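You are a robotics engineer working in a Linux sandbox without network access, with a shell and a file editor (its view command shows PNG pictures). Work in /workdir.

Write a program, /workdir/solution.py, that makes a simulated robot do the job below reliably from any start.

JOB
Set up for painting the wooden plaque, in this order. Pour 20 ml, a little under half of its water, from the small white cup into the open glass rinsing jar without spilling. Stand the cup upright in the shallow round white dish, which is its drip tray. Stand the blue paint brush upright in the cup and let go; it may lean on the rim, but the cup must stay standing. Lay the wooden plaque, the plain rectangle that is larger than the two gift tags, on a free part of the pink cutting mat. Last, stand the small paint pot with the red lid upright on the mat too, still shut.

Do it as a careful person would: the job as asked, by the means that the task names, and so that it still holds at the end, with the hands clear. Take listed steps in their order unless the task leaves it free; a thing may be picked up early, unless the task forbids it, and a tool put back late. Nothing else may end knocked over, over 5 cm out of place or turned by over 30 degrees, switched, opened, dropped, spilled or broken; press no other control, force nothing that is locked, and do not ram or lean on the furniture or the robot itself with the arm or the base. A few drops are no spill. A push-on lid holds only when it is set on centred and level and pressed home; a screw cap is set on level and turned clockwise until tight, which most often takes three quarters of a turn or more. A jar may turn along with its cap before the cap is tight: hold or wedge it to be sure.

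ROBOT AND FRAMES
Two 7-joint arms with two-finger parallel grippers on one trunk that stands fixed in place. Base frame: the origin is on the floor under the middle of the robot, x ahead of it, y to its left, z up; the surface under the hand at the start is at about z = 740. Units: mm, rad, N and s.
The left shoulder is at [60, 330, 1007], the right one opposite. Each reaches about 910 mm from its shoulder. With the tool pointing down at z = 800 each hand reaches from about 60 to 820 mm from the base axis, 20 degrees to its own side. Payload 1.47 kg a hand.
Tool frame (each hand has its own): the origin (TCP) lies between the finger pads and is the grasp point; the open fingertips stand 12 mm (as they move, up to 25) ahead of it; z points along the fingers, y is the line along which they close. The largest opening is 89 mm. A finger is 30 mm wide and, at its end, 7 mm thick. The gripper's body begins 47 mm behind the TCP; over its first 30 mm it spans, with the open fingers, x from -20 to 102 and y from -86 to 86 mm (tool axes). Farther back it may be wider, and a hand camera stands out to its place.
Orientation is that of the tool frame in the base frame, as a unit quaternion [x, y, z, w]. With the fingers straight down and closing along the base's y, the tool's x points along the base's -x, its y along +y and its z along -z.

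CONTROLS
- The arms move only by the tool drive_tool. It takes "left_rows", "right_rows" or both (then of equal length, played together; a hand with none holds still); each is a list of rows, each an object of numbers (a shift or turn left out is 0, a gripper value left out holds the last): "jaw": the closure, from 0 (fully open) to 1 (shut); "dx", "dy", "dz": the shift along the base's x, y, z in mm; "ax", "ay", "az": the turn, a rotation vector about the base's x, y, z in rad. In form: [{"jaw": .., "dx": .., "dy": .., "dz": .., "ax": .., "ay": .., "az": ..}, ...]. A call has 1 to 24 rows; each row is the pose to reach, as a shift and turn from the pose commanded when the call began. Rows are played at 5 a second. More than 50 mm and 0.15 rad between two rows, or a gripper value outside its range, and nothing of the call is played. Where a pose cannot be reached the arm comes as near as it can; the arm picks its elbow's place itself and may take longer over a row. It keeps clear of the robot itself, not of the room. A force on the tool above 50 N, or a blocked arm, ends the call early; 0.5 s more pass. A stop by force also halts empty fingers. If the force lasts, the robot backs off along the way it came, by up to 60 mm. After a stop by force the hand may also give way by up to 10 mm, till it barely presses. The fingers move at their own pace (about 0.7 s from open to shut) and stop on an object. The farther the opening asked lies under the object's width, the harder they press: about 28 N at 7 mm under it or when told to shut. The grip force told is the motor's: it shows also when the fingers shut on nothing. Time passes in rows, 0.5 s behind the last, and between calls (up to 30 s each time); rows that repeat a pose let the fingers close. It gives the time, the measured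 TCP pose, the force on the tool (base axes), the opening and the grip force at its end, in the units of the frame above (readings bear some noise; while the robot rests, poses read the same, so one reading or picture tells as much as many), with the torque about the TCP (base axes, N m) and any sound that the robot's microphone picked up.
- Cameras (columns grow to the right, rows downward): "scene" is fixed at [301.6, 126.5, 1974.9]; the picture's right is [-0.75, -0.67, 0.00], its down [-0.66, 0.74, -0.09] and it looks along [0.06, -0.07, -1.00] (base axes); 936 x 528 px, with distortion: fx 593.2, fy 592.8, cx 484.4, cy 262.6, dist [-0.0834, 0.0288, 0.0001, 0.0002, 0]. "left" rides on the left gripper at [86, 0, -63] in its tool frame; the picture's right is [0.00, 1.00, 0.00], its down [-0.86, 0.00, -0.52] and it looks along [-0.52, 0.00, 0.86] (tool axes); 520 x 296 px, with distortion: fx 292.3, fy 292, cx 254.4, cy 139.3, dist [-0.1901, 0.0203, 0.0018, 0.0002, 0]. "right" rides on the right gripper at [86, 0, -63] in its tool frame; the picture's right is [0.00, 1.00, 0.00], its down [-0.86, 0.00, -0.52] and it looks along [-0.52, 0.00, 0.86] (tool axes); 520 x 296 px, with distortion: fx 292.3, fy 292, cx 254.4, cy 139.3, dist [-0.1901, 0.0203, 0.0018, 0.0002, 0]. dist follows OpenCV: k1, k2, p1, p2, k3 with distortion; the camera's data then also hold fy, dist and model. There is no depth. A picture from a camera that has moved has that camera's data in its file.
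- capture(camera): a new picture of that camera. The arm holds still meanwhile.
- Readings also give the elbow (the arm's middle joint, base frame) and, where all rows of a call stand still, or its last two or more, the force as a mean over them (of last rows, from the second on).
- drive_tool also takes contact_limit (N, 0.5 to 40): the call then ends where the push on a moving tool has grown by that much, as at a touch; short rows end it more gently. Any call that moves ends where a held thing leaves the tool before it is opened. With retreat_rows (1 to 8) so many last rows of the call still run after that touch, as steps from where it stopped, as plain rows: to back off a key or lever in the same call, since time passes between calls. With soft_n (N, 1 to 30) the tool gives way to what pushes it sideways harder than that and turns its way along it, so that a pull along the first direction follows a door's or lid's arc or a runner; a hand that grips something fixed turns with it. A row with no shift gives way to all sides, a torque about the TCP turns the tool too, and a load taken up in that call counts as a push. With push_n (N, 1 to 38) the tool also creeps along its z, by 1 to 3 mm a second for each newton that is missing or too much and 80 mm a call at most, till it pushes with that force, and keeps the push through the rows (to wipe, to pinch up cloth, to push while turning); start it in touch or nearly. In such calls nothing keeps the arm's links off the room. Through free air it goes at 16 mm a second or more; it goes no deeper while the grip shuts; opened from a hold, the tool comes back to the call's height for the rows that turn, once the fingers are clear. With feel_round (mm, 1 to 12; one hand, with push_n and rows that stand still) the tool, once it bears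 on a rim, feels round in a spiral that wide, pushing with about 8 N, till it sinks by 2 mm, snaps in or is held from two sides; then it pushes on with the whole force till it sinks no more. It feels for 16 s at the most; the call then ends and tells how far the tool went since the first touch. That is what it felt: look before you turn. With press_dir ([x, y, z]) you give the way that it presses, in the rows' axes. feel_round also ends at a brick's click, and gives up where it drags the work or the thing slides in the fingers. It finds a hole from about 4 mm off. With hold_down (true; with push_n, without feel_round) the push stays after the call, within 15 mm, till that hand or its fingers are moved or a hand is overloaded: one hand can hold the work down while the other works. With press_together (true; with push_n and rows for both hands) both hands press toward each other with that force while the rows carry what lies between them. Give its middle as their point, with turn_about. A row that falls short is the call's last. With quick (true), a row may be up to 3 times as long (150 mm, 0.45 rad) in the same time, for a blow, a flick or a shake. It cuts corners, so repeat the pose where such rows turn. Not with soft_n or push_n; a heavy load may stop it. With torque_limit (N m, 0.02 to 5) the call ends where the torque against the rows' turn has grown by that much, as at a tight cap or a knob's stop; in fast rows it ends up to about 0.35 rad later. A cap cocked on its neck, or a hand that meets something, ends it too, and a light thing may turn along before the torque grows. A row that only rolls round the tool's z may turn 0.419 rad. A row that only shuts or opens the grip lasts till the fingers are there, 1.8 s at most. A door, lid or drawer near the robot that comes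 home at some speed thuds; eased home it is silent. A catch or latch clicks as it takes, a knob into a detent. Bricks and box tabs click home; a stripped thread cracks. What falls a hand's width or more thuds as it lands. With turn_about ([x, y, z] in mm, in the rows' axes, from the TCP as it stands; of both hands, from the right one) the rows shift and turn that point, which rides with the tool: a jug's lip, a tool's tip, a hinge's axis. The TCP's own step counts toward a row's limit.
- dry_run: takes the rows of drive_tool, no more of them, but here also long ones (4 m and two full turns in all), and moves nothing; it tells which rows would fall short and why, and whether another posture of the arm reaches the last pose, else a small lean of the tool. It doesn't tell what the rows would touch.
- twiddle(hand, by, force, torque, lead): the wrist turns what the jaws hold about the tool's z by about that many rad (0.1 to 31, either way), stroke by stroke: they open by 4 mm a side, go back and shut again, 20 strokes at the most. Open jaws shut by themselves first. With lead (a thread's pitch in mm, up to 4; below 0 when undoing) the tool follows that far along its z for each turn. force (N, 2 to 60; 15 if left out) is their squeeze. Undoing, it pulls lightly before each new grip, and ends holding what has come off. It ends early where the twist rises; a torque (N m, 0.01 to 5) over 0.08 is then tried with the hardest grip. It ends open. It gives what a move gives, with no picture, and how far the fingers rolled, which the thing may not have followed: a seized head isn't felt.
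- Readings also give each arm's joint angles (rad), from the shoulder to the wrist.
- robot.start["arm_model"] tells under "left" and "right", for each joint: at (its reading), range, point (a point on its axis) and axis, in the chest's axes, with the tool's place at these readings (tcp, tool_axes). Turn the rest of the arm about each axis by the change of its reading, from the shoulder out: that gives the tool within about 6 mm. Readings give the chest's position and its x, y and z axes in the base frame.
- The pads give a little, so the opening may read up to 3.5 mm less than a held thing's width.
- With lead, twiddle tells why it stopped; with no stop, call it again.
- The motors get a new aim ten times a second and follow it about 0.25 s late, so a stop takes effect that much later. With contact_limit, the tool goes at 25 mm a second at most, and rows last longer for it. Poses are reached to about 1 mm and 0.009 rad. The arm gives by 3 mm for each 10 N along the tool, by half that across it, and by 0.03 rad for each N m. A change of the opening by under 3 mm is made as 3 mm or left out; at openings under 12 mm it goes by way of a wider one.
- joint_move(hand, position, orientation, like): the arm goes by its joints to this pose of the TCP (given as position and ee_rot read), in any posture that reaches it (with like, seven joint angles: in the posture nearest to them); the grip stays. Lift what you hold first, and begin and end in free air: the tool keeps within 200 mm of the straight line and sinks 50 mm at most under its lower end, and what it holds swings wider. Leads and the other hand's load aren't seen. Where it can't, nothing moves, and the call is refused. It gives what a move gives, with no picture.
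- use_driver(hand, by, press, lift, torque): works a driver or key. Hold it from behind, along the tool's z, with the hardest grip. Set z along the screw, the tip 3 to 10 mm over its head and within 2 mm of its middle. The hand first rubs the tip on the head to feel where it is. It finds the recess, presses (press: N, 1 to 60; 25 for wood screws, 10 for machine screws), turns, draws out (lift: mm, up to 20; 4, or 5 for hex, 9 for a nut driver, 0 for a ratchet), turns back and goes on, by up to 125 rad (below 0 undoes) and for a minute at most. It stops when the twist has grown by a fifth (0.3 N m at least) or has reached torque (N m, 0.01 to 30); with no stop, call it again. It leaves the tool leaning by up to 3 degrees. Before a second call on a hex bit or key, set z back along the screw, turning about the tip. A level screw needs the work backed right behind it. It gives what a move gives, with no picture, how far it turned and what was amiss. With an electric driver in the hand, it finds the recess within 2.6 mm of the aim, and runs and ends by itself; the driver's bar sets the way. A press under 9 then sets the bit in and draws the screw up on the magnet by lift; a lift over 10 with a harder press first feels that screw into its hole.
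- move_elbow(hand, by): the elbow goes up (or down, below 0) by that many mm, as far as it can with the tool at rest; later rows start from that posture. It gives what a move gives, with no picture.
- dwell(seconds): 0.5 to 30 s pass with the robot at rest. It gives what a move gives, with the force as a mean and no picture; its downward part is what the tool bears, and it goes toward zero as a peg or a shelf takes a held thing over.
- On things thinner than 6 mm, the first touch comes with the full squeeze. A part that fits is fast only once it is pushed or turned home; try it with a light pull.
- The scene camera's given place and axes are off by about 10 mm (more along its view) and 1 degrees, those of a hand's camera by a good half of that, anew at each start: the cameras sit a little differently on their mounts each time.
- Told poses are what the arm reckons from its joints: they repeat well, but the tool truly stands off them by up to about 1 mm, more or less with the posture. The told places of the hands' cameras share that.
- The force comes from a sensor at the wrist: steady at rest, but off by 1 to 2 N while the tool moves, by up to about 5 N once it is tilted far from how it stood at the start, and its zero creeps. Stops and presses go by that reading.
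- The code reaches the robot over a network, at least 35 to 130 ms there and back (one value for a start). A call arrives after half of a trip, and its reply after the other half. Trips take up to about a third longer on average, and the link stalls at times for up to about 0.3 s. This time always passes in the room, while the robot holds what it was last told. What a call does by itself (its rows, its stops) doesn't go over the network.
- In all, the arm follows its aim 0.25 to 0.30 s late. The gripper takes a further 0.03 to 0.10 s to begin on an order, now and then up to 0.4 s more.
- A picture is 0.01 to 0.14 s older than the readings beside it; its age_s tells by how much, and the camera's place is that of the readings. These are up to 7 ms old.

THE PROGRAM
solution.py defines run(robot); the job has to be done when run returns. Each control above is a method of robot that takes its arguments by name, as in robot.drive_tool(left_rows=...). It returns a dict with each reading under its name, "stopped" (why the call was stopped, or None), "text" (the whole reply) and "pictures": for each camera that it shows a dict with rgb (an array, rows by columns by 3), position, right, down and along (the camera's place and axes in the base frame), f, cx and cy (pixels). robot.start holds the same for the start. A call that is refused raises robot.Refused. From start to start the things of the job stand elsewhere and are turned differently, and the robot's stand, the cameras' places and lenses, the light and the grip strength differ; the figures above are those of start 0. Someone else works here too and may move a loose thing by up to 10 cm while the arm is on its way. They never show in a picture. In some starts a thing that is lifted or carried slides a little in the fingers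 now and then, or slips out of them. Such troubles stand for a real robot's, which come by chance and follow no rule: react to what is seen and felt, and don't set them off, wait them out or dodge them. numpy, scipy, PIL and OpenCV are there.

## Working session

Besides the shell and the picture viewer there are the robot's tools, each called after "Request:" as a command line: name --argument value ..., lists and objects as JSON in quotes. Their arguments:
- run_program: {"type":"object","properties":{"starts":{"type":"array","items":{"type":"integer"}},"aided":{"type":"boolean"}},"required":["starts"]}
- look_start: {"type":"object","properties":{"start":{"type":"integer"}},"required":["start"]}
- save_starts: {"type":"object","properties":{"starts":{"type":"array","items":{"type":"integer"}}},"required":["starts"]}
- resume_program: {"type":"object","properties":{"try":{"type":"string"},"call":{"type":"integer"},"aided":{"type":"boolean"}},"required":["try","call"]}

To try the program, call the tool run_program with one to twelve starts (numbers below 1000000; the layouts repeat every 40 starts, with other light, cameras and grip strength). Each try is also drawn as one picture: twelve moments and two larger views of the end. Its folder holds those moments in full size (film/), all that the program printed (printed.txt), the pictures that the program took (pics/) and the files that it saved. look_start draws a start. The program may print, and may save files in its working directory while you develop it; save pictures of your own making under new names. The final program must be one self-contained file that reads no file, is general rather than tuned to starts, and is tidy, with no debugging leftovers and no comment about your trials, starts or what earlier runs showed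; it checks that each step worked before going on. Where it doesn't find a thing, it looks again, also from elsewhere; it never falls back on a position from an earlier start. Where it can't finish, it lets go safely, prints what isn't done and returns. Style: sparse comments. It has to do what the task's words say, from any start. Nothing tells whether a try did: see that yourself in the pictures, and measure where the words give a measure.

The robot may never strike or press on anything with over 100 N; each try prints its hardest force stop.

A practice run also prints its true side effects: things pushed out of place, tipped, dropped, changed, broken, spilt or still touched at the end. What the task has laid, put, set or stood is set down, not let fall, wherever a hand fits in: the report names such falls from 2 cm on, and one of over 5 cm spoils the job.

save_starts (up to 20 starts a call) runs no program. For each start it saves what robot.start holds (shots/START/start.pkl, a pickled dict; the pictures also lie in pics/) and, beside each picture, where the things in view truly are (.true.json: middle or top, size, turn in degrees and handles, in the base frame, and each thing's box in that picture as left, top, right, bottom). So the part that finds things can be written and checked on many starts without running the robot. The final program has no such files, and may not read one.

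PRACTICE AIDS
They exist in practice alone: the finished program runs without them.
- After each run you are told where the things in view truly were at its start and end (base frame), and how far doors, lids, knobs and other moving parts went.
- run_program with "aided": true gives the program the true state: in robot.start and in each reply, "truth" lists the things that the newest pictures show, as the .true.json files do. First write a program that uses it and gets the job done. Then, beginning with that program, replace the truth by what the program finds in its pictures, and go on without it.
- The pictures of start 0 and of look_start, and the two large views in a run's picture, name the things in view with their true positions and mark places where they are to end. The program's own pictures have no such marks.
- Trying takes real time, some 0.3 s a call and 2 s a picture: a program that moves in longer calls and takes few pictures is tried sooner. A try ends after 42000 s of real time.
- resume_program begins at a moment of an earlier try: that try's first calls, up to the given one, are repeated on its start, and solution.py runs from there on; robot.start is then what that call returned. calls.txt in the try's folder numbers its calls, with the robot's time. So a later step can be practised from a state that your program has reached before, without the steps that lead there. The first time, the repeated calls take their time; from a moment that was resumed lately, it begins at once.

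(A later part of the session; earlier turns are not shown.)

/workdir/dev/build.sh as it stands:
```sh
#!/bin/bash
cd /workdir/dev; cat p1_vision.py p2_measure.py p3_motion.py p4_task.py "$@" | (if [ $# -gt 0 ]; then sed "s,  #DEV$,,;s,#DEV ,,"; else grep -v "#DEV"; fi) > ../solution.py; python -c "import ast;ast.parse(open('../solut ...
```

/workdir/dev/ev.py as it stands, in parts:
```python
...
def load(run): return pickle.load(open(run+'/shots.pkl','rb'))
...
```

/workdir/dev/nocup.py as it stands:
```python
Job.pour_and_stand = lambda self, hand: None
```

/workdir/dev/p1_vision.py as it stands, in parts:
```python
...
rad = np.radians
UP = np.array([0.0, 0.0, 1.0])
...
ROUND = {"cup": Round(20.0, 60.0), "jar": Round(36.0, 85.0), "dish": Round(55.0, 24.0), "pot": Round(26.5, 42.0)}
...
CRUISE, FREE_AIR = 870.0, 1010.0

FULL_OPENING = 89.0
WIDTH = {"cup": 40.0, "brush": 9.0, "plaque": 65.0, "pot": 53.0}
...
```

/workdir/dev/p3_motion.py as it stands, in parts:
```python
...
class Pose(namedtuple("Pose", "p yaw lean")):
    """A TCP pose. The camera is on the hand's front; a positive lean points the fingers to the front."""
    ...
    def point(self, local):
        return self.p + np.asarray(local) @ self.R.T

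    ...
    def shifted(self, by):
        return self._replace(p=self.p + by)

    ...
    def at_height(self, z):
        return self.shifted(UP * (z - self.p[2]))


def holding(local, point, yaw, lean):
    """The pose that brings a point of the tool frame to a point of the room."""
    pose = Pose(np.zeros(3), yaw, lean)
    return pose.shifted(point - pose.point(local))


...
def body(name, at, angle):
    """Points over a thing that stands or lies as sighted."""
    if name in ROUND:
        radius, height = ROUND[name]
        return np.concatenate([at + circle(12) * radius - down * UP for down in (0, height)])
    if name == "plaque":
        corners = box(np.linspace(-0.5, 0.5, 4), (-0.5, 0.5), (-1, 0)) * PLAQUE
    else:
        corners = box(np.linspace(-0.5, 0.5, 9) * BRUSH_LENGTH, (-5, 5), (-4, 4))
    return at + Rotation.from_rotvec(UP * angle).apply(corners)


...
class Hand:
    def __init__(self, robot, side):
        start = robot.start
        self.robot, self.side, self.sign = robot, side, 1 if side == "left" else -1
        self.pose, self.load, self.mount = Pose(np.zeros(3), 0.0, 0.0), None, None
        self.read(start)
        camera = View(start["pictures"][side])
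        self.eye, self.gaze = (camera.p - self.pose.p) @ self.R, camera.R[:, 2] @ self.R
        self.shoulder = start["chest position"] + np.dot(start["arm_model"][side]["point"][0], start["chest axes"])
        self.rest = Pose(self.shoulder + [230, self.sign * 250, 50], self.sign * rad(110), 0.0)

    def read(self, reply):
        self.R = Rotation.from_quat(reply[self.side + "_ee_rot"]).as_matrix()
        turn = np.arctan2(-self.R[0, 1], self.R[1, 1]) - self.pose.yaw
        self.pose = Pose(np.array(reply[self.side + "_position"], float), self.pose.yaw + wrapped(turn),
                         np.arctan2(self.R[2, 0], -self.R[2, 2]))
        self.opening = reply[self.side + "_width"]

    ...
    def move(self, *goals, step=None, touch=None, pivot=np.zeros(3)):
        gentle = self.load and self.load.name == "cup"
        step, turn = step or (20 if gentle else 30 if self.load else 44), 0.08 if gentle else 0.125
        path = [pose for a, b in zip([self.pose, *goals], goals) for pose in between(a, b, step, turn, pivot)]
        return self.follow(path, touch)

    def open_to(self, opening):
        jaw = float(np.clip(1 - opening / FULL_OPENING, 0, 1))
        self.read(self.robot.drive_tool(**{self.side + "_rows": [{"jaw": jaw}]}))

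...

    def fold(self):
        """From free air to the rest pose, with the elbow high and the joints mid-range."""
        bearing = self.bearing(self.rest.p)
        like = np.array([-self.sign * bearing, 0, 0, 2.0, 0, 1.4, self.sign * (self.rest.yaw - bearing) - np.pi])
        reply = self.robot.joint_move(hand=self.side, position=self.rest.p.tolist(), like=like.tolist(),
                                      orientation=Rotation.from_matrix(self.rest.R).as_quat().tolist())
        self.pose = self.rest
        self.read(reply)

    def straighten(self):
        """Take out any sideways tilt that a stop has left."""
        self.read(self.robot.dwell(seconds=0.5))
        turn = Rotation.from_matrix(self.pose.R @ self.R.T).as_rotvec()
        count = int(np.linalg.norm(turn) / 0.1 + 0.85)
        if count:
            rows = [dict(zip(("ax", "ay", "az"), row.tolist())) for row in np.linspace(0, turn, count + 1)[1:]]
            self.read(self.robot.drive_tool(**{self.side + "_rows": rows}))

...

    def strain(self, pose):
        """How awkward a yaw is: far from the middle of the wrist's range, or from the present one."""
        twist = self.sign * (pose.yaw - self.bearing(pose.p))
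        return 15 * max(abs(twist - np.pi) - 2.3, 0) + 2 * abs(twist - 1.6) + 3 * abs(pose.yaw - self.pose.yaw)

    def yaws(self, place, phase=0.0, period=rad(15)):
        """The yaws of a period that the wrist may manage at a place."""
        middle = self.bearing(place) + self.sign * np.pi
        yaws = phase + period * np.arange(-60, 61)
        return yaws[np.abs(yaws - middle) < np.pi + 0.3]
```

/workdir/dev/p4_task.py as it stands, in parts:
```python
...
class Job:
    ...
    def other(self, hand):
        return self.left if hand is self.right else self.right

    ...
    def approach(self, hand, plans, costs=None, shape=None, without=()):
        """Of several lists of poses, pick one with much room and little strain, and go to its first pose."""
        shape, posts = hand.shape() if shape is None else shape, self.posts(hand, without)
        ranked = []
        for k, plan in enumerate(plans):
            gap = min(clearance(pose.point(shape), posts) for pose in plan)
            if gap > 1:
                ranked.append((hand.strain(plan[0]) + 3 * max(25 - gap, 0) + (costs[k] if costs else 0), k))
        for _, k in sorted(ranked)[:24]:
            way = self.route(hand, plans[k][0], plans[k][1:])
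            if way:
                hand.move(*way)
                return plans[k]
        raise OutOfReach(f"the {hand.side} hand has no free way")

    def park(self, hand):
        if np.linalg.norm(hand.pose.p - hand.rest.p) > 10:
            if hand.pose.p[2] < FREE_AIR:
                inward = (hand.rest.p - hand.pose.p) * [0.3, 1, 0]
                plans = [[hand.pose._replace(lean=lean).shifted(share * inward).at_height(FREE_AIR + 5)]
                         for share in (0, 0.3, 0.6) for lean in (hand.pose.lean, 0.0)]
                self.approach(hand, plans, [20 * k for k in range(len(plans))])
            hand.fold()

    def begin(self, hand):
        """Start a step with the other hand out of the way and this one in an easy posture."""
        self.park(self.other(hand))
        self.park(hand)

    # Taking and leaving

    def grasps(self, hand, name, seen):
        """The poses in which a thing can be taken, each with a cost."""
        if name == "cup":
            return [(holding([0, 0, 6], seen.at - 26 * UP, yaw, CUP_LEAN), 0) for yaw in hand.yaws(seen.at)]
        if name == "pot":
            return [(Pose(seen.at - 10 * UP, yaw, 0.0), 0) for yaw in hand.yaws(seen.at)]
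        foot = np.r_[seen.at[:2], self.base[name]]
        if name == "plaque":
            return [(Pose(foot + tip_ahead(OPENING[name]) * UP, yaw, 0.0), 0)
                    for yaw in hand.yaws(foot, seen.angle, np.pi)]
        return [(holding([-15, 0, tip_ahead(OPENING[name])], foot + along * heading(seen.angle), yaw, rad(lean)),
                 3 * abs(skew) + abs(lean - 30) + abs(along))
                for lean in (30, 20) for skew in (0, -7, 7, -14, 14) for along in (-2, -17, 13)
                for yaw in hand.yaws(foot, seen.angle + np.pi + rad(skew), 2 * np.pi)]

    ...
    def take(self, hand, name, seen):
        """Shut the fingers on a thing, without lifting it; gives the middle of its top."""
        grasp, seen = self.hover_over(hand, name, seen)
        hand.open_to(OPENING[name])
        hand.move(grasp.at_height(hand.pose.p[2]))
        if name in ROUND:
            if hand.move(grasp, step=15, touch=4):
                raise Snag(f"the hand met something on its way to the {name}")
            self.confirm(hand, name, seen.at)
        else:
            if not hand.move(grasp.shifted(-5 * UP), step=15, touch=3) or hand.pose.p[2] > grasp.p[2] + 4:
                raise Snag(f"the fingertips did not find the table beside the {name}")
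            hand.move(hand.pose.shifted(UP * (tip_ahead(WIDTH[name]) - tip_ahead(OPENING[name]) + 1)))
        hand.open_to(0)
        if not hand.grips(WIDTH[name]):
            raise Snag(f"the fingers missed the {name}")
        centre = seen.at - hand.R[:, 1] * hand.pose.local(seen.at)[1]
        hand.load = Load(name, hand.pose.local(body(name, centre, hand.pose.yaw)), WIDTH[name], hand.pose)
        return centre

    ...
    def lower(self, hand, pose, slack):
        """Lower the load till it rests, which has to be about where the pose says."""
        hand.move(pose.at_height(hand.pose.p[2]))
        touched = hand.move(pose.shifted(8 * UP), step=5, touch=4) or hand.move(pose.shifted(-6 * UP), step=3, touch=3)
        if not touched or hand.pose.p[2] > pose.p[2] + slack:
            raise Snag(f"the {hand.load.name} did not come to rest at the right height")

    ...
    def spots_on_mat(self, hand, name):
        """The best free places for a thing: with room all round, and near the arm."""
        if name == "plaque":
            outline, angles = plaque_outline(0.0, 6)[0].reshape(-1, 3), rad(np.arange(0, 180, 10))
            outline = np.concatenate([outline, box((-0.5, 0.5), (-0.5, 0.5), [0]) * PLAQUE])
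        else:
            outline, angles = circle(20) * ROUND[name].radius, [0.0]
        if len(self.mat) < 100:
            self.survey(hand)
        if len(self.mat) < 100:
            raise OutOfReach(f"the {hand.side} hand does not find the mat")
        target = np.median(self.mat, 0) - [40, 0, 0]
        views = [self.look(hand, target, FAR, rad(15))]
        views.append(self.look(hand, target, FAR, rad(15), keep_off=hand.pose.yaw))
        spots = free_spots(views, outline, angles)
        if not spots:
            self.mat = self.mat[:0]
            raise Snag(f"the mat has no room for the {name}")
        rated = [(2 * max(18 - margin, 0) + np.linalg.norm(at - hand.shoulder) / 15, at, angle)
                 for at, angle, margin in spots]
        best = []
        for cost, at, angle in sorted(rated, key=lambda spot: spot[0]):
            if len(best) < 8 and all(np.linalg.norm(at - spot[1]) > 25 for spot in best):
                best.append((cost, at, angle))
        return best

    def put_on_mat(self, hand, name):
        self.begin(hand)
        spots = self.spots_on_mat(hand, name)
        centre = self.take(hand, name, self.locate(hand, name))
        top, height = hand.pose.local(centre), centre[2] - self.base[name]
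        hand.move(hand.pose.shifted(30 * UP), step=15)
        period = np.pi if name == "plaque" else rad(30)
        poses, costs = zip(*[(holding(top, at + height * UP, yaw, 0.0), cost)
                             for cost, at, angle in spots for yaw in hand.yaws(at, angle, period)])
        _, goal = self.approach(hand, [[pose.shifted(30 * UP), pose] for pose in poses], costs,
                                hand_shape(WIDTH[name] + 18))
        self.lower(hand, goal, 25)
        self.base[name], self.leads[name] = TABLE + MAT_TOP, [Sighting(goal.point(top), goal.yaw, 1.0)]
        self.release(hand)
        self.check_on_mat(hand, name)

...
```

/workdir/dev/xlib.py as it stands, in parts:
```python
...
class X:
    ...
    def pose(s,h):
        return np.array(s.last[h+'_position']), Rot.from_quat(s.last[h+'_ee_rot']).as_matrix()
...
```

View /workdir/runs/015_start1/film.png

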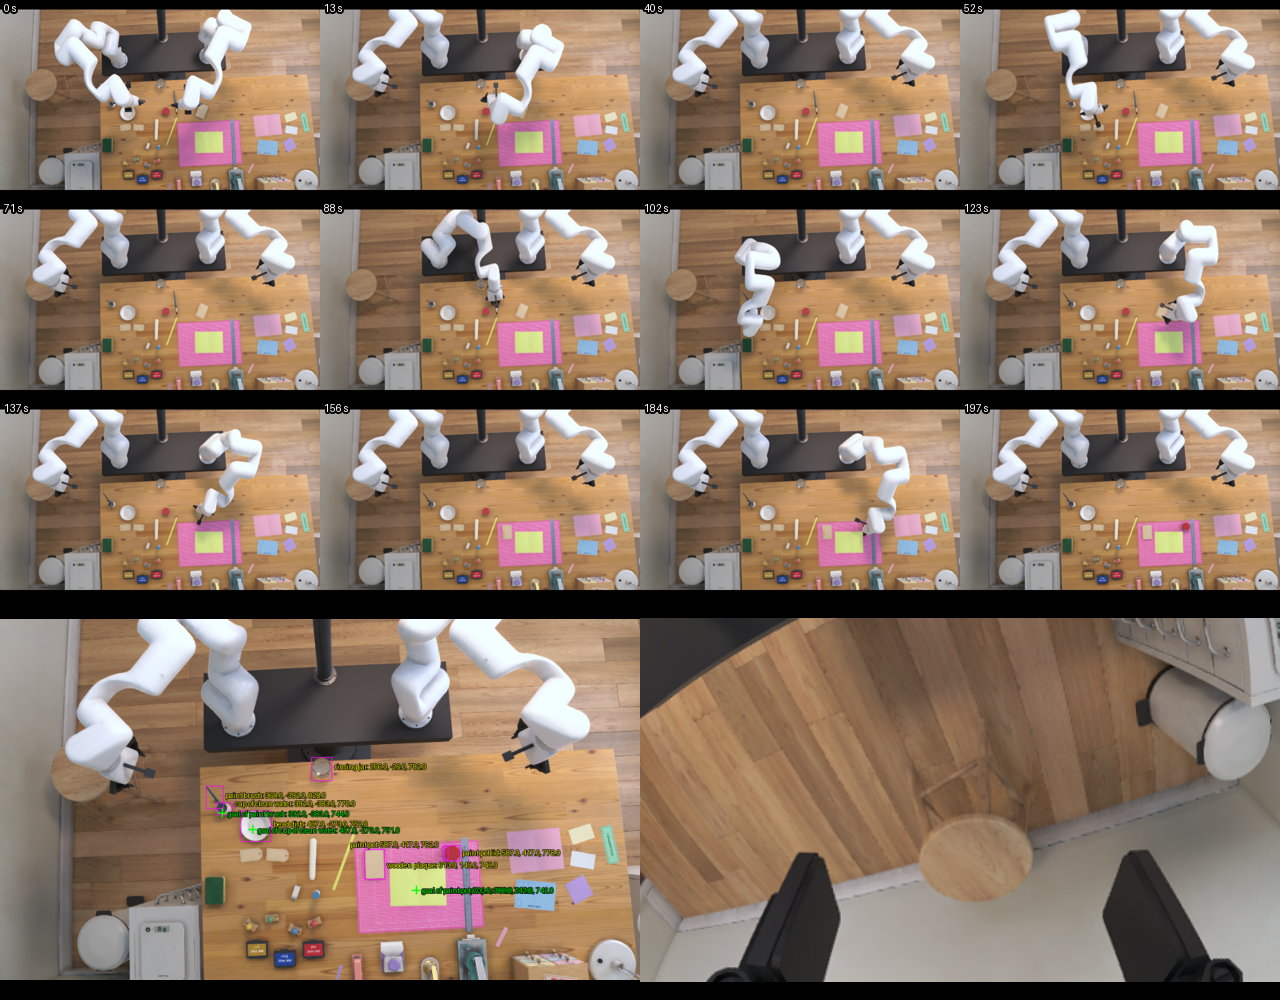

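```bash
cd /workdir/runs && cut -c1-220 015_start1/log.txt | grep -v "note(\|approach" | sed -n '48,200p'
```

```text
  89.1   pic 14 right
  89.1   brush_in_fingers = [[69.  -0.  68.7] 1.05 26.66]
  89.1  brush_in_hand( R) = [[69.  -0.  68.7] 1.05]
  90.5  drive R 3  [395.3  69.3 800.8] w 9.6 j [-0.9 -1.   1.9  2.2  1.2  0.5  0.2] 
  90.5   pic 15 right paint brush@[397.  70. 775.] tilt0 yaw5.0 rel[-11.2  -0.6  23.3]
  90.5   brush_in_fingers = [[69.2 -0.  68.8] 1.05 26.66]
  90.5  brush_in_hand( R) = [[69.2 -0.  68.8] 1.05]
  95.6   drive R 21  [ 416.6 -416.7  911.2] w 9.6 j [-2.2 -0.6  1.9  1.9  0.2  1.7 -0.7] 7s
  95.6   pic 16 right paint brush@[ 394. -423.  901.] tilt71 yaw16.0 rel[-10.5   0.3  23.3]
  95.6  confirm( R cup [ 391.4 -382.2  800. ]) = [ 391.9 -384.6  800. ]
  95.6   pic 17 right
  95.6   brush_in_fingers = [[70.2 -0.  64.9] 1.10 26.67]
  95.6  brush_in_hand( R) = [[70.2 -0.  64.9] 1.10]
  97.0  drive R 3  [ 383.7 -386.4  909.8] w 9.6 j [-2.1 -0.5  1.9  2.   0.1  1.7 -0.6] 
 100.5  drive R 14 3 [ 397.4 -383.7  841.7] w 9.6 j [-2.2 -0.7  2.   2.   0.2  1.6 -0.6] 5s
 100.5   pic 18 right paint brush@[ 375. -389.  833.] tilt74 yaw18.0 rel[-10.1  -0.8  22.4]
 100.5  confirm( R cup [ 391.9 -384.6  800. ]) = [ 393.2 -384.1  800. ]
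 101.8  drive R 1  [ 397.5 -383.7  841.7] w 29.1 j [-2.2 -0.7  2.   2.   0.2  1.6 -0.6] 
 103.2  drive R 4  [ 438.3 -372.3  884. ] w 29.1 j [-2.3 -0.7  2.1  1.8  0.2  1.7 -0.6] 
 104.7  drive R 1  [ 438.7 -372.6  884.4] w 88.7 j [-2.3 -0.7  2.1  1.8  0.2  1.7 -0.6] 
 104.7  > check_brush( R)
 107.8    drive R 12  [ 420.7 -373.1 1022.9] w 88.7 j [-1.  -0.7  0.7  2.4  0.6  1.2 -0.9] 
 107.8   pic 19 right paint brush@[ 368. -392.  828.] tilt64 yaw18.0
 110.9    drive R 11  [ 390.3 -351.5 1023.9] w 88.7 j [-0.7 -0.5  0.4  2.3  0.4  1.4 -2. ] 
 110.9   pic 20 right
 110.9   standing_brush = [arr(24, 3) 1.00]
 110.9 > put_on_mat( L plaque)
 112.4  joint R 0  [ 289.4 -581.  1056.8] w 88.7 j [-0.8 -0.5 -0.   2.2 -0.   1.4 -2. ] 
 116.7    drive L 14  [ 622.7  137.4 1013.8] w 88.7 j [-0.2  0.3  0.6  1.6  0.   1.1 -0.9] 
 116.7   pic 21 left
 119.9    drive L 12  [ 579.3  151.9 1014.7] w 88.7 j [-0.3  0.5  0.8  1.3 -0.2  1.6 -2.2] 
 119.9   pic 22 left
 119.9  spots_on_mat( L plaque) = [8..[52.70 [778. 132. 742.] 0.00]]
 119.9  > locate( L plaque)
 122.8    drive L 8  [474.3 272.4 882.7] w 88.7 j [-0.7  0.1  0.7  2.2  0.3  1.1 -2.2] 
 122.8   pic 23 left
 122.8  < locate = S([467.  258.5 746. ] a154 s1.00)
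 122.8  > take( L plaque S([467.  258.5 746. ] a154 s1.00))
 127.6    drive L 15  [467.8 258.1 844.9] w 88.7 j [-0.9  0.   1.1  2.4 -0.   0.7 -0.3] 
 127.6   pic 24 left
 128.9   drive L 1  [467.6 258.9 844.7] w 82.2 j [-0.9  0.   1.1  2.4 -0.   0.7 -0.3] 
 129.7   drive L 1  [467.5 258.  844.9] w 82.2 j [-0.9  0.   1.1  2.4 -0.   0.7 -0.3] 
 134.3   drive L 7 3 [467.6 257.6 757.7] w 73.2 j [-0.7  0.4  0.8  2.4 -0.5  0.5  0.1] F [-1.3, -0.8, 5.7] stopped in row 7 (left hand): the force on the tool changed by as much as was asked; the c 
 135.1   drive L 1  [466.3 258.5 760.6] w 83.1 j [-0.7  0.3  0.8  2.4 -0.5  0.5  0.1] 
 136.8   drive L 1  [466.5 258.6 760.8] w 64.8 j [-0.7  0.3  0.8  2.4 -0.5  0.5  0.1] 
 136.8  < take = [467.5 258.1 746. ]
 138.8  drive L 3  [467.3 258.2 790.7] w 64.8 j [-0.8  0.2  0.9  2.4 -0.4  0.6 -0. ] 
 141.1   drive L 8  [612.6 143.6 791.7] w 64.8 j [-0.2  0.7  0.7  1.7 -0.5  0.9  0.7] 
 141.1  > lower( L <[613 144 763] y180 l0> 25)
 141.9   drive L 1  [612.2 143.6 792. ] w 64.8 j [-0.2  0.7  0.7  1.7 -0.5  0.9  0.7] 
 143.5   drive L 5 4 [613.9 144.1 771.5] w 64.8 j [-0.2  0.7  0.6  1.7 -0.6  0.9  0.7] 
 145.1   drive L 5 3 [612.8 145.  762.7] w 64.8 j [-0.2  0.8  0.6  1.7 -0.6  0.8  0.7] F [-0.3, -0.5, 0.4] stopped in row 5 (left hand): the force on the tool changed by as much as was asked; the c 
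 146.1  drive L 1  [613.  143.5 762.7] w 82.2 j [-0.2  0.8  0.6  1.7 -0.6  0.8  0.7] 
 147.5  drive L 4  [613.4 144.5 823.2] w 82.2 j [-0.2  0.7  0.7  1.7 -0.5  0.9  0.6] 
 148.5  drive L 1  [613.4 144.4 823.1] w 88.7 j [-0.2  0.7  0.7  1.7 -0.5  0.9  0.6] 
 148.5  > check_on_mat( L plaque)
 150.3    drive L 5  [598.2 143.9 884. ] w 88.7 j [-0.3  0.3  0.7  2.1 -0.6  0.5  0.8] 
 150.3   pic 25 left wooden plaque@[613. 145. 745.] tilt0 yaw180.0
 150.3 > put_on_mat( L pot)
 152.0   drive L 3  [ 597.7  143.8 1015.3] w 88.7 j [-0.4  0.1  0.8  1.9 -0.3  0.8  0.5] 
 155.7  joint L 0  [ 290.2  579.9 1056.9] w 88.7 j [-0.8 -0.5 -0.   2.2 -0.   1.4 -2. ] 
 159.4    drive L 14  [ 622.2  136.3 1013.5] w 88.7 j [-0.3  0.3  0.6  1.6 -0.   1.1 -0.9] 
 159.4   pic 26 left
 162.6    drive L 12  [ 578.6  151.9 1014.2] w 88.7 j [-0.3  0.5  0.8  1.3 -0.2  1.6 -2.2] 
 162.6   pic 27 left
 162.6  spots_on_mat( L pot) = [8..[52.84 [778. 124. 742.] 0.00]]
 162.6  > locate( L pot)
 165.2    drive L 8  [474.2   6.4 918.7] w 88.7 j [-0.2  0.5  0.9  1.7 -0.1  1.2 -1.9] 
 165.2   pic 28 left
 165.2  < locate = S([459.1  -0.5 782. ] a0 s1.00)
 165.2  > take( L pot S([459.1  -0.5 782. ] a0 s1.00))
 168.8    drive L 8  [459.4  -0.9 852.4] w 88.7 j [ 0.   0.4  0.7  2.  -0.3  0.9 -1.2] 
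 168.8   pic 29 left
 170.0   drive L 1  [459.2  -0.8 852.5] w 80.0 j [ 0.   0.4  0.7  2.  -0.3  0.9 -1.2] 
 170.8   drive L 1  [459.   -0.6 852.4] w 80.0 j [ 0.   0.4  0.7  2.  -0.3  0.9 -1.2] 
 174.7   drive L 6 4 [458.4  -1.2 771.3] w 80.0 j [ 0.1  0.6  0.6  2.  -0.5  0.7 -1.1] 
 174.7    pic 30 left
 174.7   confirm( L pot [458.7  -1.1 782. ]) = [458.7  -1.2 782. ]
 176.6   drive L 1  [459.   -0.5 771.9] w 52.1 j [ 0.1  0.6  0.6  2.  -0.5  0.7 -1.1] 
 176.6  < take = [458.7  -1.  782. ]
 177.8  drive L 3  [459.1  -0.8 801.4] w 52.1 j [ 0.1  0.5  0.7  2.  -0.4  0.8 -1.1] 
 181.8   drive L 16  [586.6 416.9 804.4] w 52.1 j [-0.7  0.5  0.5  2.  -0.3  0.8 -2. ] 6s
 181.8  > lower( L <[586 417 774] y60 l0> 25)
 182.6   drive L 1  [586.2 416.5 804.3] w 52.1 j [-0.7  0.5  0.5  2.  -0.3  0.8 -2. ] 
 184.2   drive L 5 4 [585.4 416.1 781.8] w 52.1 j [-0.6  0.5  0.5  2.  -0.4  0.7 -2. ] 
 185.8   drive L 5 3 [586.5 415.8 773.8] w 52.1 j [-0.6  0.6  0.5  2.  -0.4  0.7 -2. ] F [-0.7, -0.4, 0.2] stopped in row 5 (left hand): the force on the tool changed by as much as was asked; the c 
 187.0  drive L 1  [586.5 415.9 773.8] w 72.8 j [-0.6  0.6  0.5  2.  -0.4  0.7 -2. ] 
 188.4  drive L 4  [586.3 415.8 834. ] w 72.8 j [-0.7  0.4  0.6  2.  -0.3  0.8 -2. ] 
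 189.4  drive L 1  [586.2 416.  833.9] w 88.7 j [-0.7  0.4  0.6  2.  -0.3  0.8 -2. ] 
 189.4  > check_on_mat( L pot)
 191.3    drive L 5  [593.3 429.7 920.6] w 88.7 j [-0.8  0.6  0.6  1.5 -0.   1.4 -2.3] 
 191.3   pic 31 left paint pot lid@[587. 417. 778.] tilt0 yaw-90.0
 191.3 > recover( L)
 192.7  dwell R 0  [ 289.9 -579.6 1056.9] w 88.7 j [-0.8 -0.5 -0.   2.2 -0.   1.4 -2. ] 
 194.0   drive L 3  [ 593.   429.7 1013.9] w 88.7 j [-0.7  0.5  0.6  1.3 -0.   1.6 -2.2] 
 196.1  joint L 0  [ 289.8  579.7 1056.6] w 88.7 j [-0.8 -0.5 -0.   2.2 -0.   1.4 -2. ] 
 196.1 > recover( R)
 197.2  dwell R 0  [ 289.8 -579.7 1057. ] w 88.7 j [-0.8 -0.5 -0.   2.2 -0.   1.4 -2. ] 
```

```bash
cd /workdir/runs && cut -c1-330 015_start0/log.txt | grep -v "note(" | sed -n '38,72p'
```

```text
  77.8   pic 12 right
  77.8  < locate = S([358.7 175.6 744.5] a212 s1.00)
  77.8  > take( R brush S([358.7 175.6 744.5] a212 s1.00))
  83.7    drive R 21  [359.6 176.3 838.2] w 88.8 j [-1.9 -1.2  2.3  0.7  0.8  1.9 -3. ] 
  83.7   approach = [<[360 176 839] y32 l30> <[360 176 769] y32 l30>]
  83.7   pic 13 right
  85.1   drive R 1  [359.6 176.4 838.6] w 34.4 j [-1.9 -1.2  2.3  0.7  0.8  1.9 -3. ] 
  85.9   drive R 1  [360.9 177.6 838.6] w 34.4 j [-1.9 -1.2  2.4  0.7  0.8  1.9 -2.9] 
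  89.7   drive R 5 3 [361.3 177.7 768.8] w 34.0 j [-1.9 -1.3  2.4  0.8  0.9  1.8 -3. ] F [-0.5, -0.4, 0.6] stopped in row 5 (right hand): the force on the tool changed by as much as was asked; the  
  90.5   drive R 1  [361.5 177.7 769.8] w 34.4 j [-1.9 -1.3  2.4  0.8  0.9  1.8 -3. ] 
  91.7   drive R 1  [361.5 177.7 769.9] w 0.0 j [-1.9 -1.3  2.4  0.8  0.9  1.8 -3. ] 
  91.7  !! take( R brush S([358.7 175.6 744.5] a212 s1.00)) Snag('the fingers missed the brush')
  91.7 !! stand_brush( R) Snag('the fingers missed the brush')
  91.7 > recover( L)
  92.8  dwell R 0  [361.5 177.7 769.9] w 0.0 j [-1.9 -1.3  2.4  0.8  0.9  1.8 -3. ] 
  92.8 > recover( R)
  93.9  dwell R 0  [361.5 177.7 769.9] w 0.0 j [-1.9 -1.3  2.4  0.8  0.9  1.8 -3. ] 
  94.9  drive R 1  [361.5 177.7 769.9] w 12.0 j [-1.9 -1.3  2.4  0.8  0.9  1.8 -3. ] 
  96.3  drive R 4  [361.5 177.6 844.9] w 12.0 j [-1.9 -1.2  2.3  0.7  0.8  2.  -3. ] 
  97.7  drive R 1  [361.5 177.4 845.5] w 88.4 j [-1.9 -1.2  2.3  0.7  0.8  2.  -3. ] 
  97.7   dry no: right hand would fall short: row 1 (row 1: the arm is stretched; short by 117.0 mm and 0.0 rad; no clear posture reaches the last pose from here; it does with the tool turned by [0.471, -0.14, -0.175] rad about the base axes)
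  97.7   dry no: right hand would fall short: row 1, 2 (row 1: the arm is stretched; short by 190.0 mm and 0.0 rad; no clear posture reaches the last pose from here; it does with the tool turned by [0.471, -0.14, -0.175] rad about the base axes)
  97.7   dry no: right hand would fall short: row 1 (row 1: the arm is stretched; short by 117.0 mm and 0.0 rad; no clear posture reaches the last pose from here; it does with the tool turned by [0.471, -0.14, -0.175] rad about the base axes)
  97.7   dry no: right hand would fall short: row 1, 2 (row 1: the arm is stretched; short by 130.0 mm and 0.0 rad; no clear posture reaches the last pose from here; it does with the tool turned by [0.471, -0.14, -0.175] rad about the base axes)
  99.6   drive R 5  [ 361.3  177.2 1014.3] w 88.4 j [-1.3 -0.7  2.   1.3  0.6  1.5 -3. ] 
  99.6  approach = [<[ 362  177 1015] y32 l0>]
 102.6  joint R 0  [ 289.5 -579.7 1058. ] w 88.4 j [-0.8 -0.5 -0.   2.2 -0.   1.4 -2. ] 
 102.6 > stand_brush( R)
 102.6  > locate( R brush)
 107.7    drive R 22  [356. 162. 880.] w 88.4 j [-0.9 -0.8  1.8  2.   1.3  0.9 -1. ] 
 107.7   approach = [<[355 163 881] y-110 l20>]
 107.7   pic 14 right paint brush@[395. 236. 745.] tilt117 yaw-147.0
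 109.6    drive R 2  [389.6 221.6 881.4] w 88.4 j [-1.2 -0.9  1.9  1.7  1.2  1.  -0.9] 
 109.6   approach = [<[390 221 881] y-110 l20>]
 109.6   pic 15 right
```

```bash
cd /workdir/runs && cut -c1-250 015_start0/log.txt | grep -v "note(" | sed -n '73,400p' | awk '/dry no/{n++; if(n>2) next} !/dry no/{n=0} {print}' | head -60
```

```text
 109.6  < locate = S([394.3 234.3 744.5] a213 s1.00)
 109.6  > take( R brush S([394.3 234.3 744.5] a213 s1.00))
 109.6    dry no: right hand would fall short: row 3, 4, 5 (row 3: the arm is stretched; short by 4.0 mm and 0.646 rad; no clear posture reaches the last pose from here; it does with the tool turned by [0.471, -0.14, -0.192] rad about the base axes
 109.6    dry no: right hand would fall short: row 2, 3, 4, 5, 6 (row 2: the arm is stretched; short by 18.0 mm and 0.192 rad; no clear posture reaches the last pose from here; it does with the tool turned by [0.471, -0.14, -0.192] rad about the ba
 116.6    drive R 20  [377.6 222.4 838.5] w 88.4 j [-2.  -1.3  2.3  0.4  0.9  1.9 -2.9] 
 116.6   approach = [<[378 224 838] y33 l20> <[378 224 768] y33 l20>]
 116.6   pic 16 right
 118.1   drive R 1  [377.5 222.4 838.6] w 33.5 j [-2.  -1.3  2.3  0.4  0.9  1.9 -2.9] 
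 119.6   drive R 1  [378.9 224.6 838.8] w 33.5 j [-2.  -1.3  2.3  0.4  0.9  1.9 -2.8] 
 123.4   drive R 6 3 [381.6 226.6 768.2] w 33.5 j [-2.1 -1.4  2.6  0.4  0.6  1.7 -2.8] F [-0.4, -0.4, 0.3] stopped in row 6 (right hand): the force on the tool changed by as much as was asked; the  
 124.2   drive R 1  [381.4 226.7 769.3] w 33.5 j [-2.1 -1.4  2.6  0.4  0.6  1.7 -2.8] 
 125.4   drive R 1  [381.4 226.7 769.3] w 8.8 j [-2.1 -1.4  2.6  0.4  0.6  1.7 -2.8] 
 125.4  < take = [396.3 236.3 744.5]
 125.4   pic 17 right
 125.4   brush_in_fingers = [[61.4 -0.  49. ] 1.22 27.05]
 125.4  brush_in_hand( R) = [[61.4 -0.  49. ] 1.22]
 126.8  drive R 3  [381.3 225.8 799.8] w 8.8 j [-2.1 -1.4  2.6  0.4  0.6  1.8 -2.8] 
 126.8   pic 18 right paint brush@[395. 235. 775.] tilt117 yaw-147.0 rel[-24.    0.3  17.6]
 126.8   brush_in_fingers = [[62.2 -0.  48.3] 1.23 27.05]
 126.8  brush_in_hand( R) = [[62.2 -0.  48.3] 1.23]
 126.8  !! approach OutOfReach('the right hand has no free way')
 126.8 !! stand_brush( R) OutOfReach('the right hand has no free way')
 126.8 > recover( R)
 127.9  dwell R 0  [381.4 225.7 799.6] w 8.8 j [-2.1 -1.4  2.6  0.4  0.6  1.8 -2.8] 
 127.9   dry no: right hand would fall short: row 1 (row 1: joint 3 at its end (1 is at the shoulder); short by 8.0 mm and 0.0 rad; no clear posture reaches the last pose from here; it does with the tool turned by [0.244, -0.052, -0.07] rad about 
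 127.9   dry no: right hand would fall short: row 1, 2 (row 1: the arm is stretched; short by 113.0 mm and 0.0 rad; no clear posture reaches the last pose from here; it does with the tool turned by [0.244, -0.052, -0.07] rad about the base axes)
 127.9  !! approach OutOfReach('the right hand has no free way')
 127.9 !! recover( R) OutOfReach('the right hand has no free way')
 127.9 > recover( R)
 129.2  dwell R 0  [381.4 225.7 799.7] w 8.8 j [-2.1 -1.4  2.6  0.4  0.6  1.8 -2.8] 
 129.2   dry no: right hand would fall short: row 1 (row 1: the arm is stretched; short by 15.0 mm and 0.0 rad; no clear posture reaches the last pose from here; it does with the tool turned by [0.244, -0.052, -0.07] rad about the base axes)
 129.2   dry no: right hand would fall short: row 1, 2 (row 1: the arm is stretched; short by 113.0 mm and 0.0 rad; no clear posture reaches the last pose from here; it does with the tool turned by [0.244, -0.052, -0.07] rad about the base axes)
 129.2  !! approach OutOfReach('the right hand has no free way')
 129.2 !! recover( R) OutOfReach('the right hand has no free way')
 129.2 > recover( R)
 130.4  dwell R 0  [381.4 225.7 799.7] w 8.8 j [-2.1 -1.4  2.6  0.4  0.6  1.8 -2.8] 
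 130.4   dry no: right hand would fall short: row 1 (row 1: the arm is stretched; short by 15.0 mm and 0.0 rad; no clear posture reaches the last pose from here; it does with the tool turned by [0.244, -0.052, -0.07] rad about the base axes)
 130.4   dry no: right hand would fall short: row 1, 2 (row 1: the arm is stretched; short by 113.0 mm and 0.0 rad; no clear posture reaches the last pose from here; it does with the tool turned by [0.244, -0.052, -0.07] rad about the base axes)
 130.4  !! approach OutOfReach('the right hand has no free way')
 130.4 !! recover( R) OutOfReach('the right hand has no free way')
 130.4 > recover( L)
 131.7  dwell R 0  [381.4 225.7 799.6] w 8.8 j [-2.1 -1.4  2.6  0.4  0.6  1.8 -2.8] 
 131.7 > stand_brush( L)
 131.7   dry no: right hand would fall short: row 1 (row 1: joint 3 at its end (1 is at the shoulder); short by 194.0 mm and 0.0 rad; no clear posture reaches the last pose from here; it does with the tool turned by [0.489, -0.122, -0.122] rad abo
 131.7   dry no: right hand would fall short: row 1, 2 (row 1: the arm is stretched; short by 243.0 mm and 0.0 rad; no clear posture reaches the last pose from here; it does with the tool turned by [0.489, -0.122, -0.122] rad about the base axes)
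 134.1   drive R 11  [382.2 198.8 824.7] w 8.8 j [-2.2 -1.5  2.5 -0.1  0.8  2.  -2.7] 
 134.1  !! approach Snag('the right arm fell short')
 134.1 !! stand_brush( L) Snag('the right arm fell short')
 134.1 > recover( R)
 135.1  dwell R 0  [382.2 198.9 825.1] w 8.8 j [-2.2 -1.5  2.5 -0.1  0.8  2.  -2.7] 
 136.9   drive R 2  [379.8 225.5 814. ] w 8.8 j [-2.1 -1.4  2.9  0.3  0.4  1.8 -2.8] 
 136.9  approach = [<[381 227 814] y33 l20>]
 139.9  drive R 11 3 [381.9 227.2 769.3] w 8.8 j [-2.1 -1.3  3.1  0.4  0.2  1.7 -2.8] F [0.0, -0.2, 0.3] stopped in row 11 (right hand): the force on the tool changed by as much as was asked; the 
 140.9  drive R 1  [381.8 227.2 769.2] w 28.8 j [-2.1 -1.3  3.1  0.4  0.2  1.7 -2.7] 
 142.3  drive R 4  [380.6 225.4 814.5] w 28.8 j [-2.1 -1.3  3.1  0.4  0.2  1.8 -2.7] 
 142.3 !! recover( R) Snag('the right arm fell short')
 142.3 > recover( R)
 143.3  dwell R 0  [380.7 225.1 814.2] w 28.8 j [-2.1 -1.3  3.1  0.4  0.2  1.8 -2.7] 
 144.4  drive R 1  [380.7 225.1 814.2] w 40.8 j [-2.1 -1.3  3.1  0.4  0.2  1.8 -2.7] 
 145.4  drive R 2  [379.9 223.5 844.8] w 40.8 j [-2.1 -1.3  3.1  0.3  0.2  1.8 -2.7] 
```

```bash
cd /workdir/dev && python - <<'E'
s=open('p3_motion.py').read()
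s=s.replace('''        self.rest = Pose(self.shoulder + [230, self.sign * 250, 50], self.sign * rad(110), 0.0)
''','''        self.rest = Pose(self.shoulder + [230, self.sign * 250, 50], self.sign * rad(110), 0.0)
        self.ready = Pose(self.shoulder + [340, self.sign * -60, 40], self.sign * rad(75), 0.0)
''')
a=s.index("    def fold(self)"); b=s.index("    def straighten(")
s=s[:a]+'''    def fold(self, pose):
        """Through free air to a pose, into a posture with the elbow high and the joints mid-range."""
        bearing = self.bearing(pose.p)
        like = np.array([-self.sign * bearing, 0, 0, 2.0, 0, 1.4, self.sign * (pose.yaw - bearing) - np.pi])
        reply = self.robot.joint_move(hand=self.side, position=pose.p.tolist(), like=like.tolist(),
                                      orientation=Rotation.from_matrix(pose.R).as_quat().tolist())
        self.pose = pose
        self.read(reply)

'''+s[b:]
s=s.replace('''    def strain(self, pose):
        """How awkward a yaw is: far from the middle of the wrist's range, or from the present one."""
        twist = self.sign * (pose.yaw - self.bearing(pose.p))
        return 15 * max(abs(twist - np.pi) - 2.3, 0) + 2 * abs(twist - 1.6) + 3 * abs(pose.yaw - self.pose.yaw)
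''','''    def stretch(self, pose):
        return np.linalg.norm(pose.point([0, 0, -WRIST]) - self.shoulder)

    def strain(self, pose):
        """How awkward a pose is: stretched or cramped, near an end of the wrist's range, or far from the present."""
        twist = self.sign * (pose.yaw - self.bearing(pose.p))
        return (max(abs(self.stretch(pose) - 460) - 170, 0) / 3 + 15 * max(abs(twist - np.pi) - 2.3, 0)
                + 2 * abs(twist - 1.6) + 3 * abs(pose.yaw - self.pose.yaw))
''')
s=s.replace('''    def open_to(self, opening):''','''    def feel_down(self, pose):
        """Down to about a pose, gently at the last; gives how far above it the touch came, or None."""
        self.move(pose.at_height(self.pose.p[2]))
        if self.move(pose.shifted(8 * UP), step=10, touch=4) or self.move(pose.shifted(-6 * UP), step=2.5, touch=3):
            return self.pose.p[2] - pose.p[2]
        return None

    def open_to(self, opening):''')
open('p3_motion.py','w').write(s)
s=open('p1_vision.py').read()
s=s.replace("FULL_OPENING = 89.0","FULL_OPENING, WRIST, REACH = 89.0, 270.0, 695.0")
open('p1_vision.py','w').write(s)
s=open('p4_task.py').read()
s=s.replace("            if gap > 1:\n","            if gap > 1 and max(map(hand.stretch, plan)) < REACH:\n")
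a=s.index("    def park(self"); b=s.index("    # Taking and leaving")
s=s[:a]+'''    def withdraw(self, hand, goal):
        if np.linalg.norm(hand.pose.p - goal.p) > 10:
            if hand.pose.p[2] < FREE_AIR:
                inward = hand.ready.p - hand.pose.p
                plans = [[hand.pose._replace(lean=lean).shifted(share * inward).at_height(FREE_AIR + 5)]
                         for share in (0, 0.3, 0.6, 1) for lean in (hand.pose.lean, 0.0)]
                self.approach(hand, plans, [20 * k for k in range(len(plans))])
            hand.fold(goal)

    def begin(self, hand):
        """Start a step with the other hand out of the way and this one in an easy posture."""
        self.withdraw(self.other(hand), self.other(hand).rest)
        self.withdraw(hand, hand.ready)

'''+s[b:]
s=s.replace("        self.park(hand)\n","        self.withdraw(hand, hand.rest)\n")
s=s.replace('''            return [(Pose(seen.at - 10 * UP, yaw, 0.0), 0) for yaw in hand.yaws(seen.at)]''','''            return [(Pose(seen.at - 10 * UP, yaw, rad(lean)), lean) for lean in (0, 20) for yaw in hand.yaws(seen.at)]''')
s=s.replace('''                 3 * abs(skew) + abs(lean - 30) + abs(along))
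                for lean in (30, 20) for skew in (0, -7, 7, -14, 14) for along in (-2, -17, 13)''','''                 3 * abs(skew) + abs(lean - 30) + abs(along))
                for lean in (30, 20) for skew in (0, -7, 7, -14, 14) for along in (-5, -20)''')
s=s.replace('''        hand.move(grasp.at_height(hand.pose.p[2]))
        if name in ROUND:
''','''        if name in ROUND:
            hand.move(grasp.at_height(hand.pose.p[2]))
''')
s=s.replace('''            if not hand.move(grasp.shifted(-5 * UP), step=15, touch=3) or hand.pose.p[2] > grasp.p[2] + 4:
''','''            above = hand.feel_down(grasp)
            if above is None or above > 4:
''')
s=s.replace('''        hand.move(pose.at_height(hand.pose.p[2]))
        touched = hand.move(pose.shifted(8 * UP), step=5, touch=4) or hand.move(pose.shifted(-6 * UP), step=3, touch=3)
        if not touched or hand.pose.p[2] > pose.p[2] + slack:
''','''        above = hand.feel_down(pose)
        if above is None or above > slack:
''')
s=s.replace("holding(top, at + height * UP, yaw, 0.0)","holding(top, at + height * UP, yaw, hand.load.source.lean)")
s=s.replace("2 * max(18 - margin, 0) + np.linalg.norm(at - hand.shoulder) / 15","2 * max(22 - margin, 0) + np.linalg.norm(at - hand.shoulder) / 15")
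open('p4_task.py','w').write(s)
E
./build.sh nocup.py tail.py
```

```text
(no output)
```

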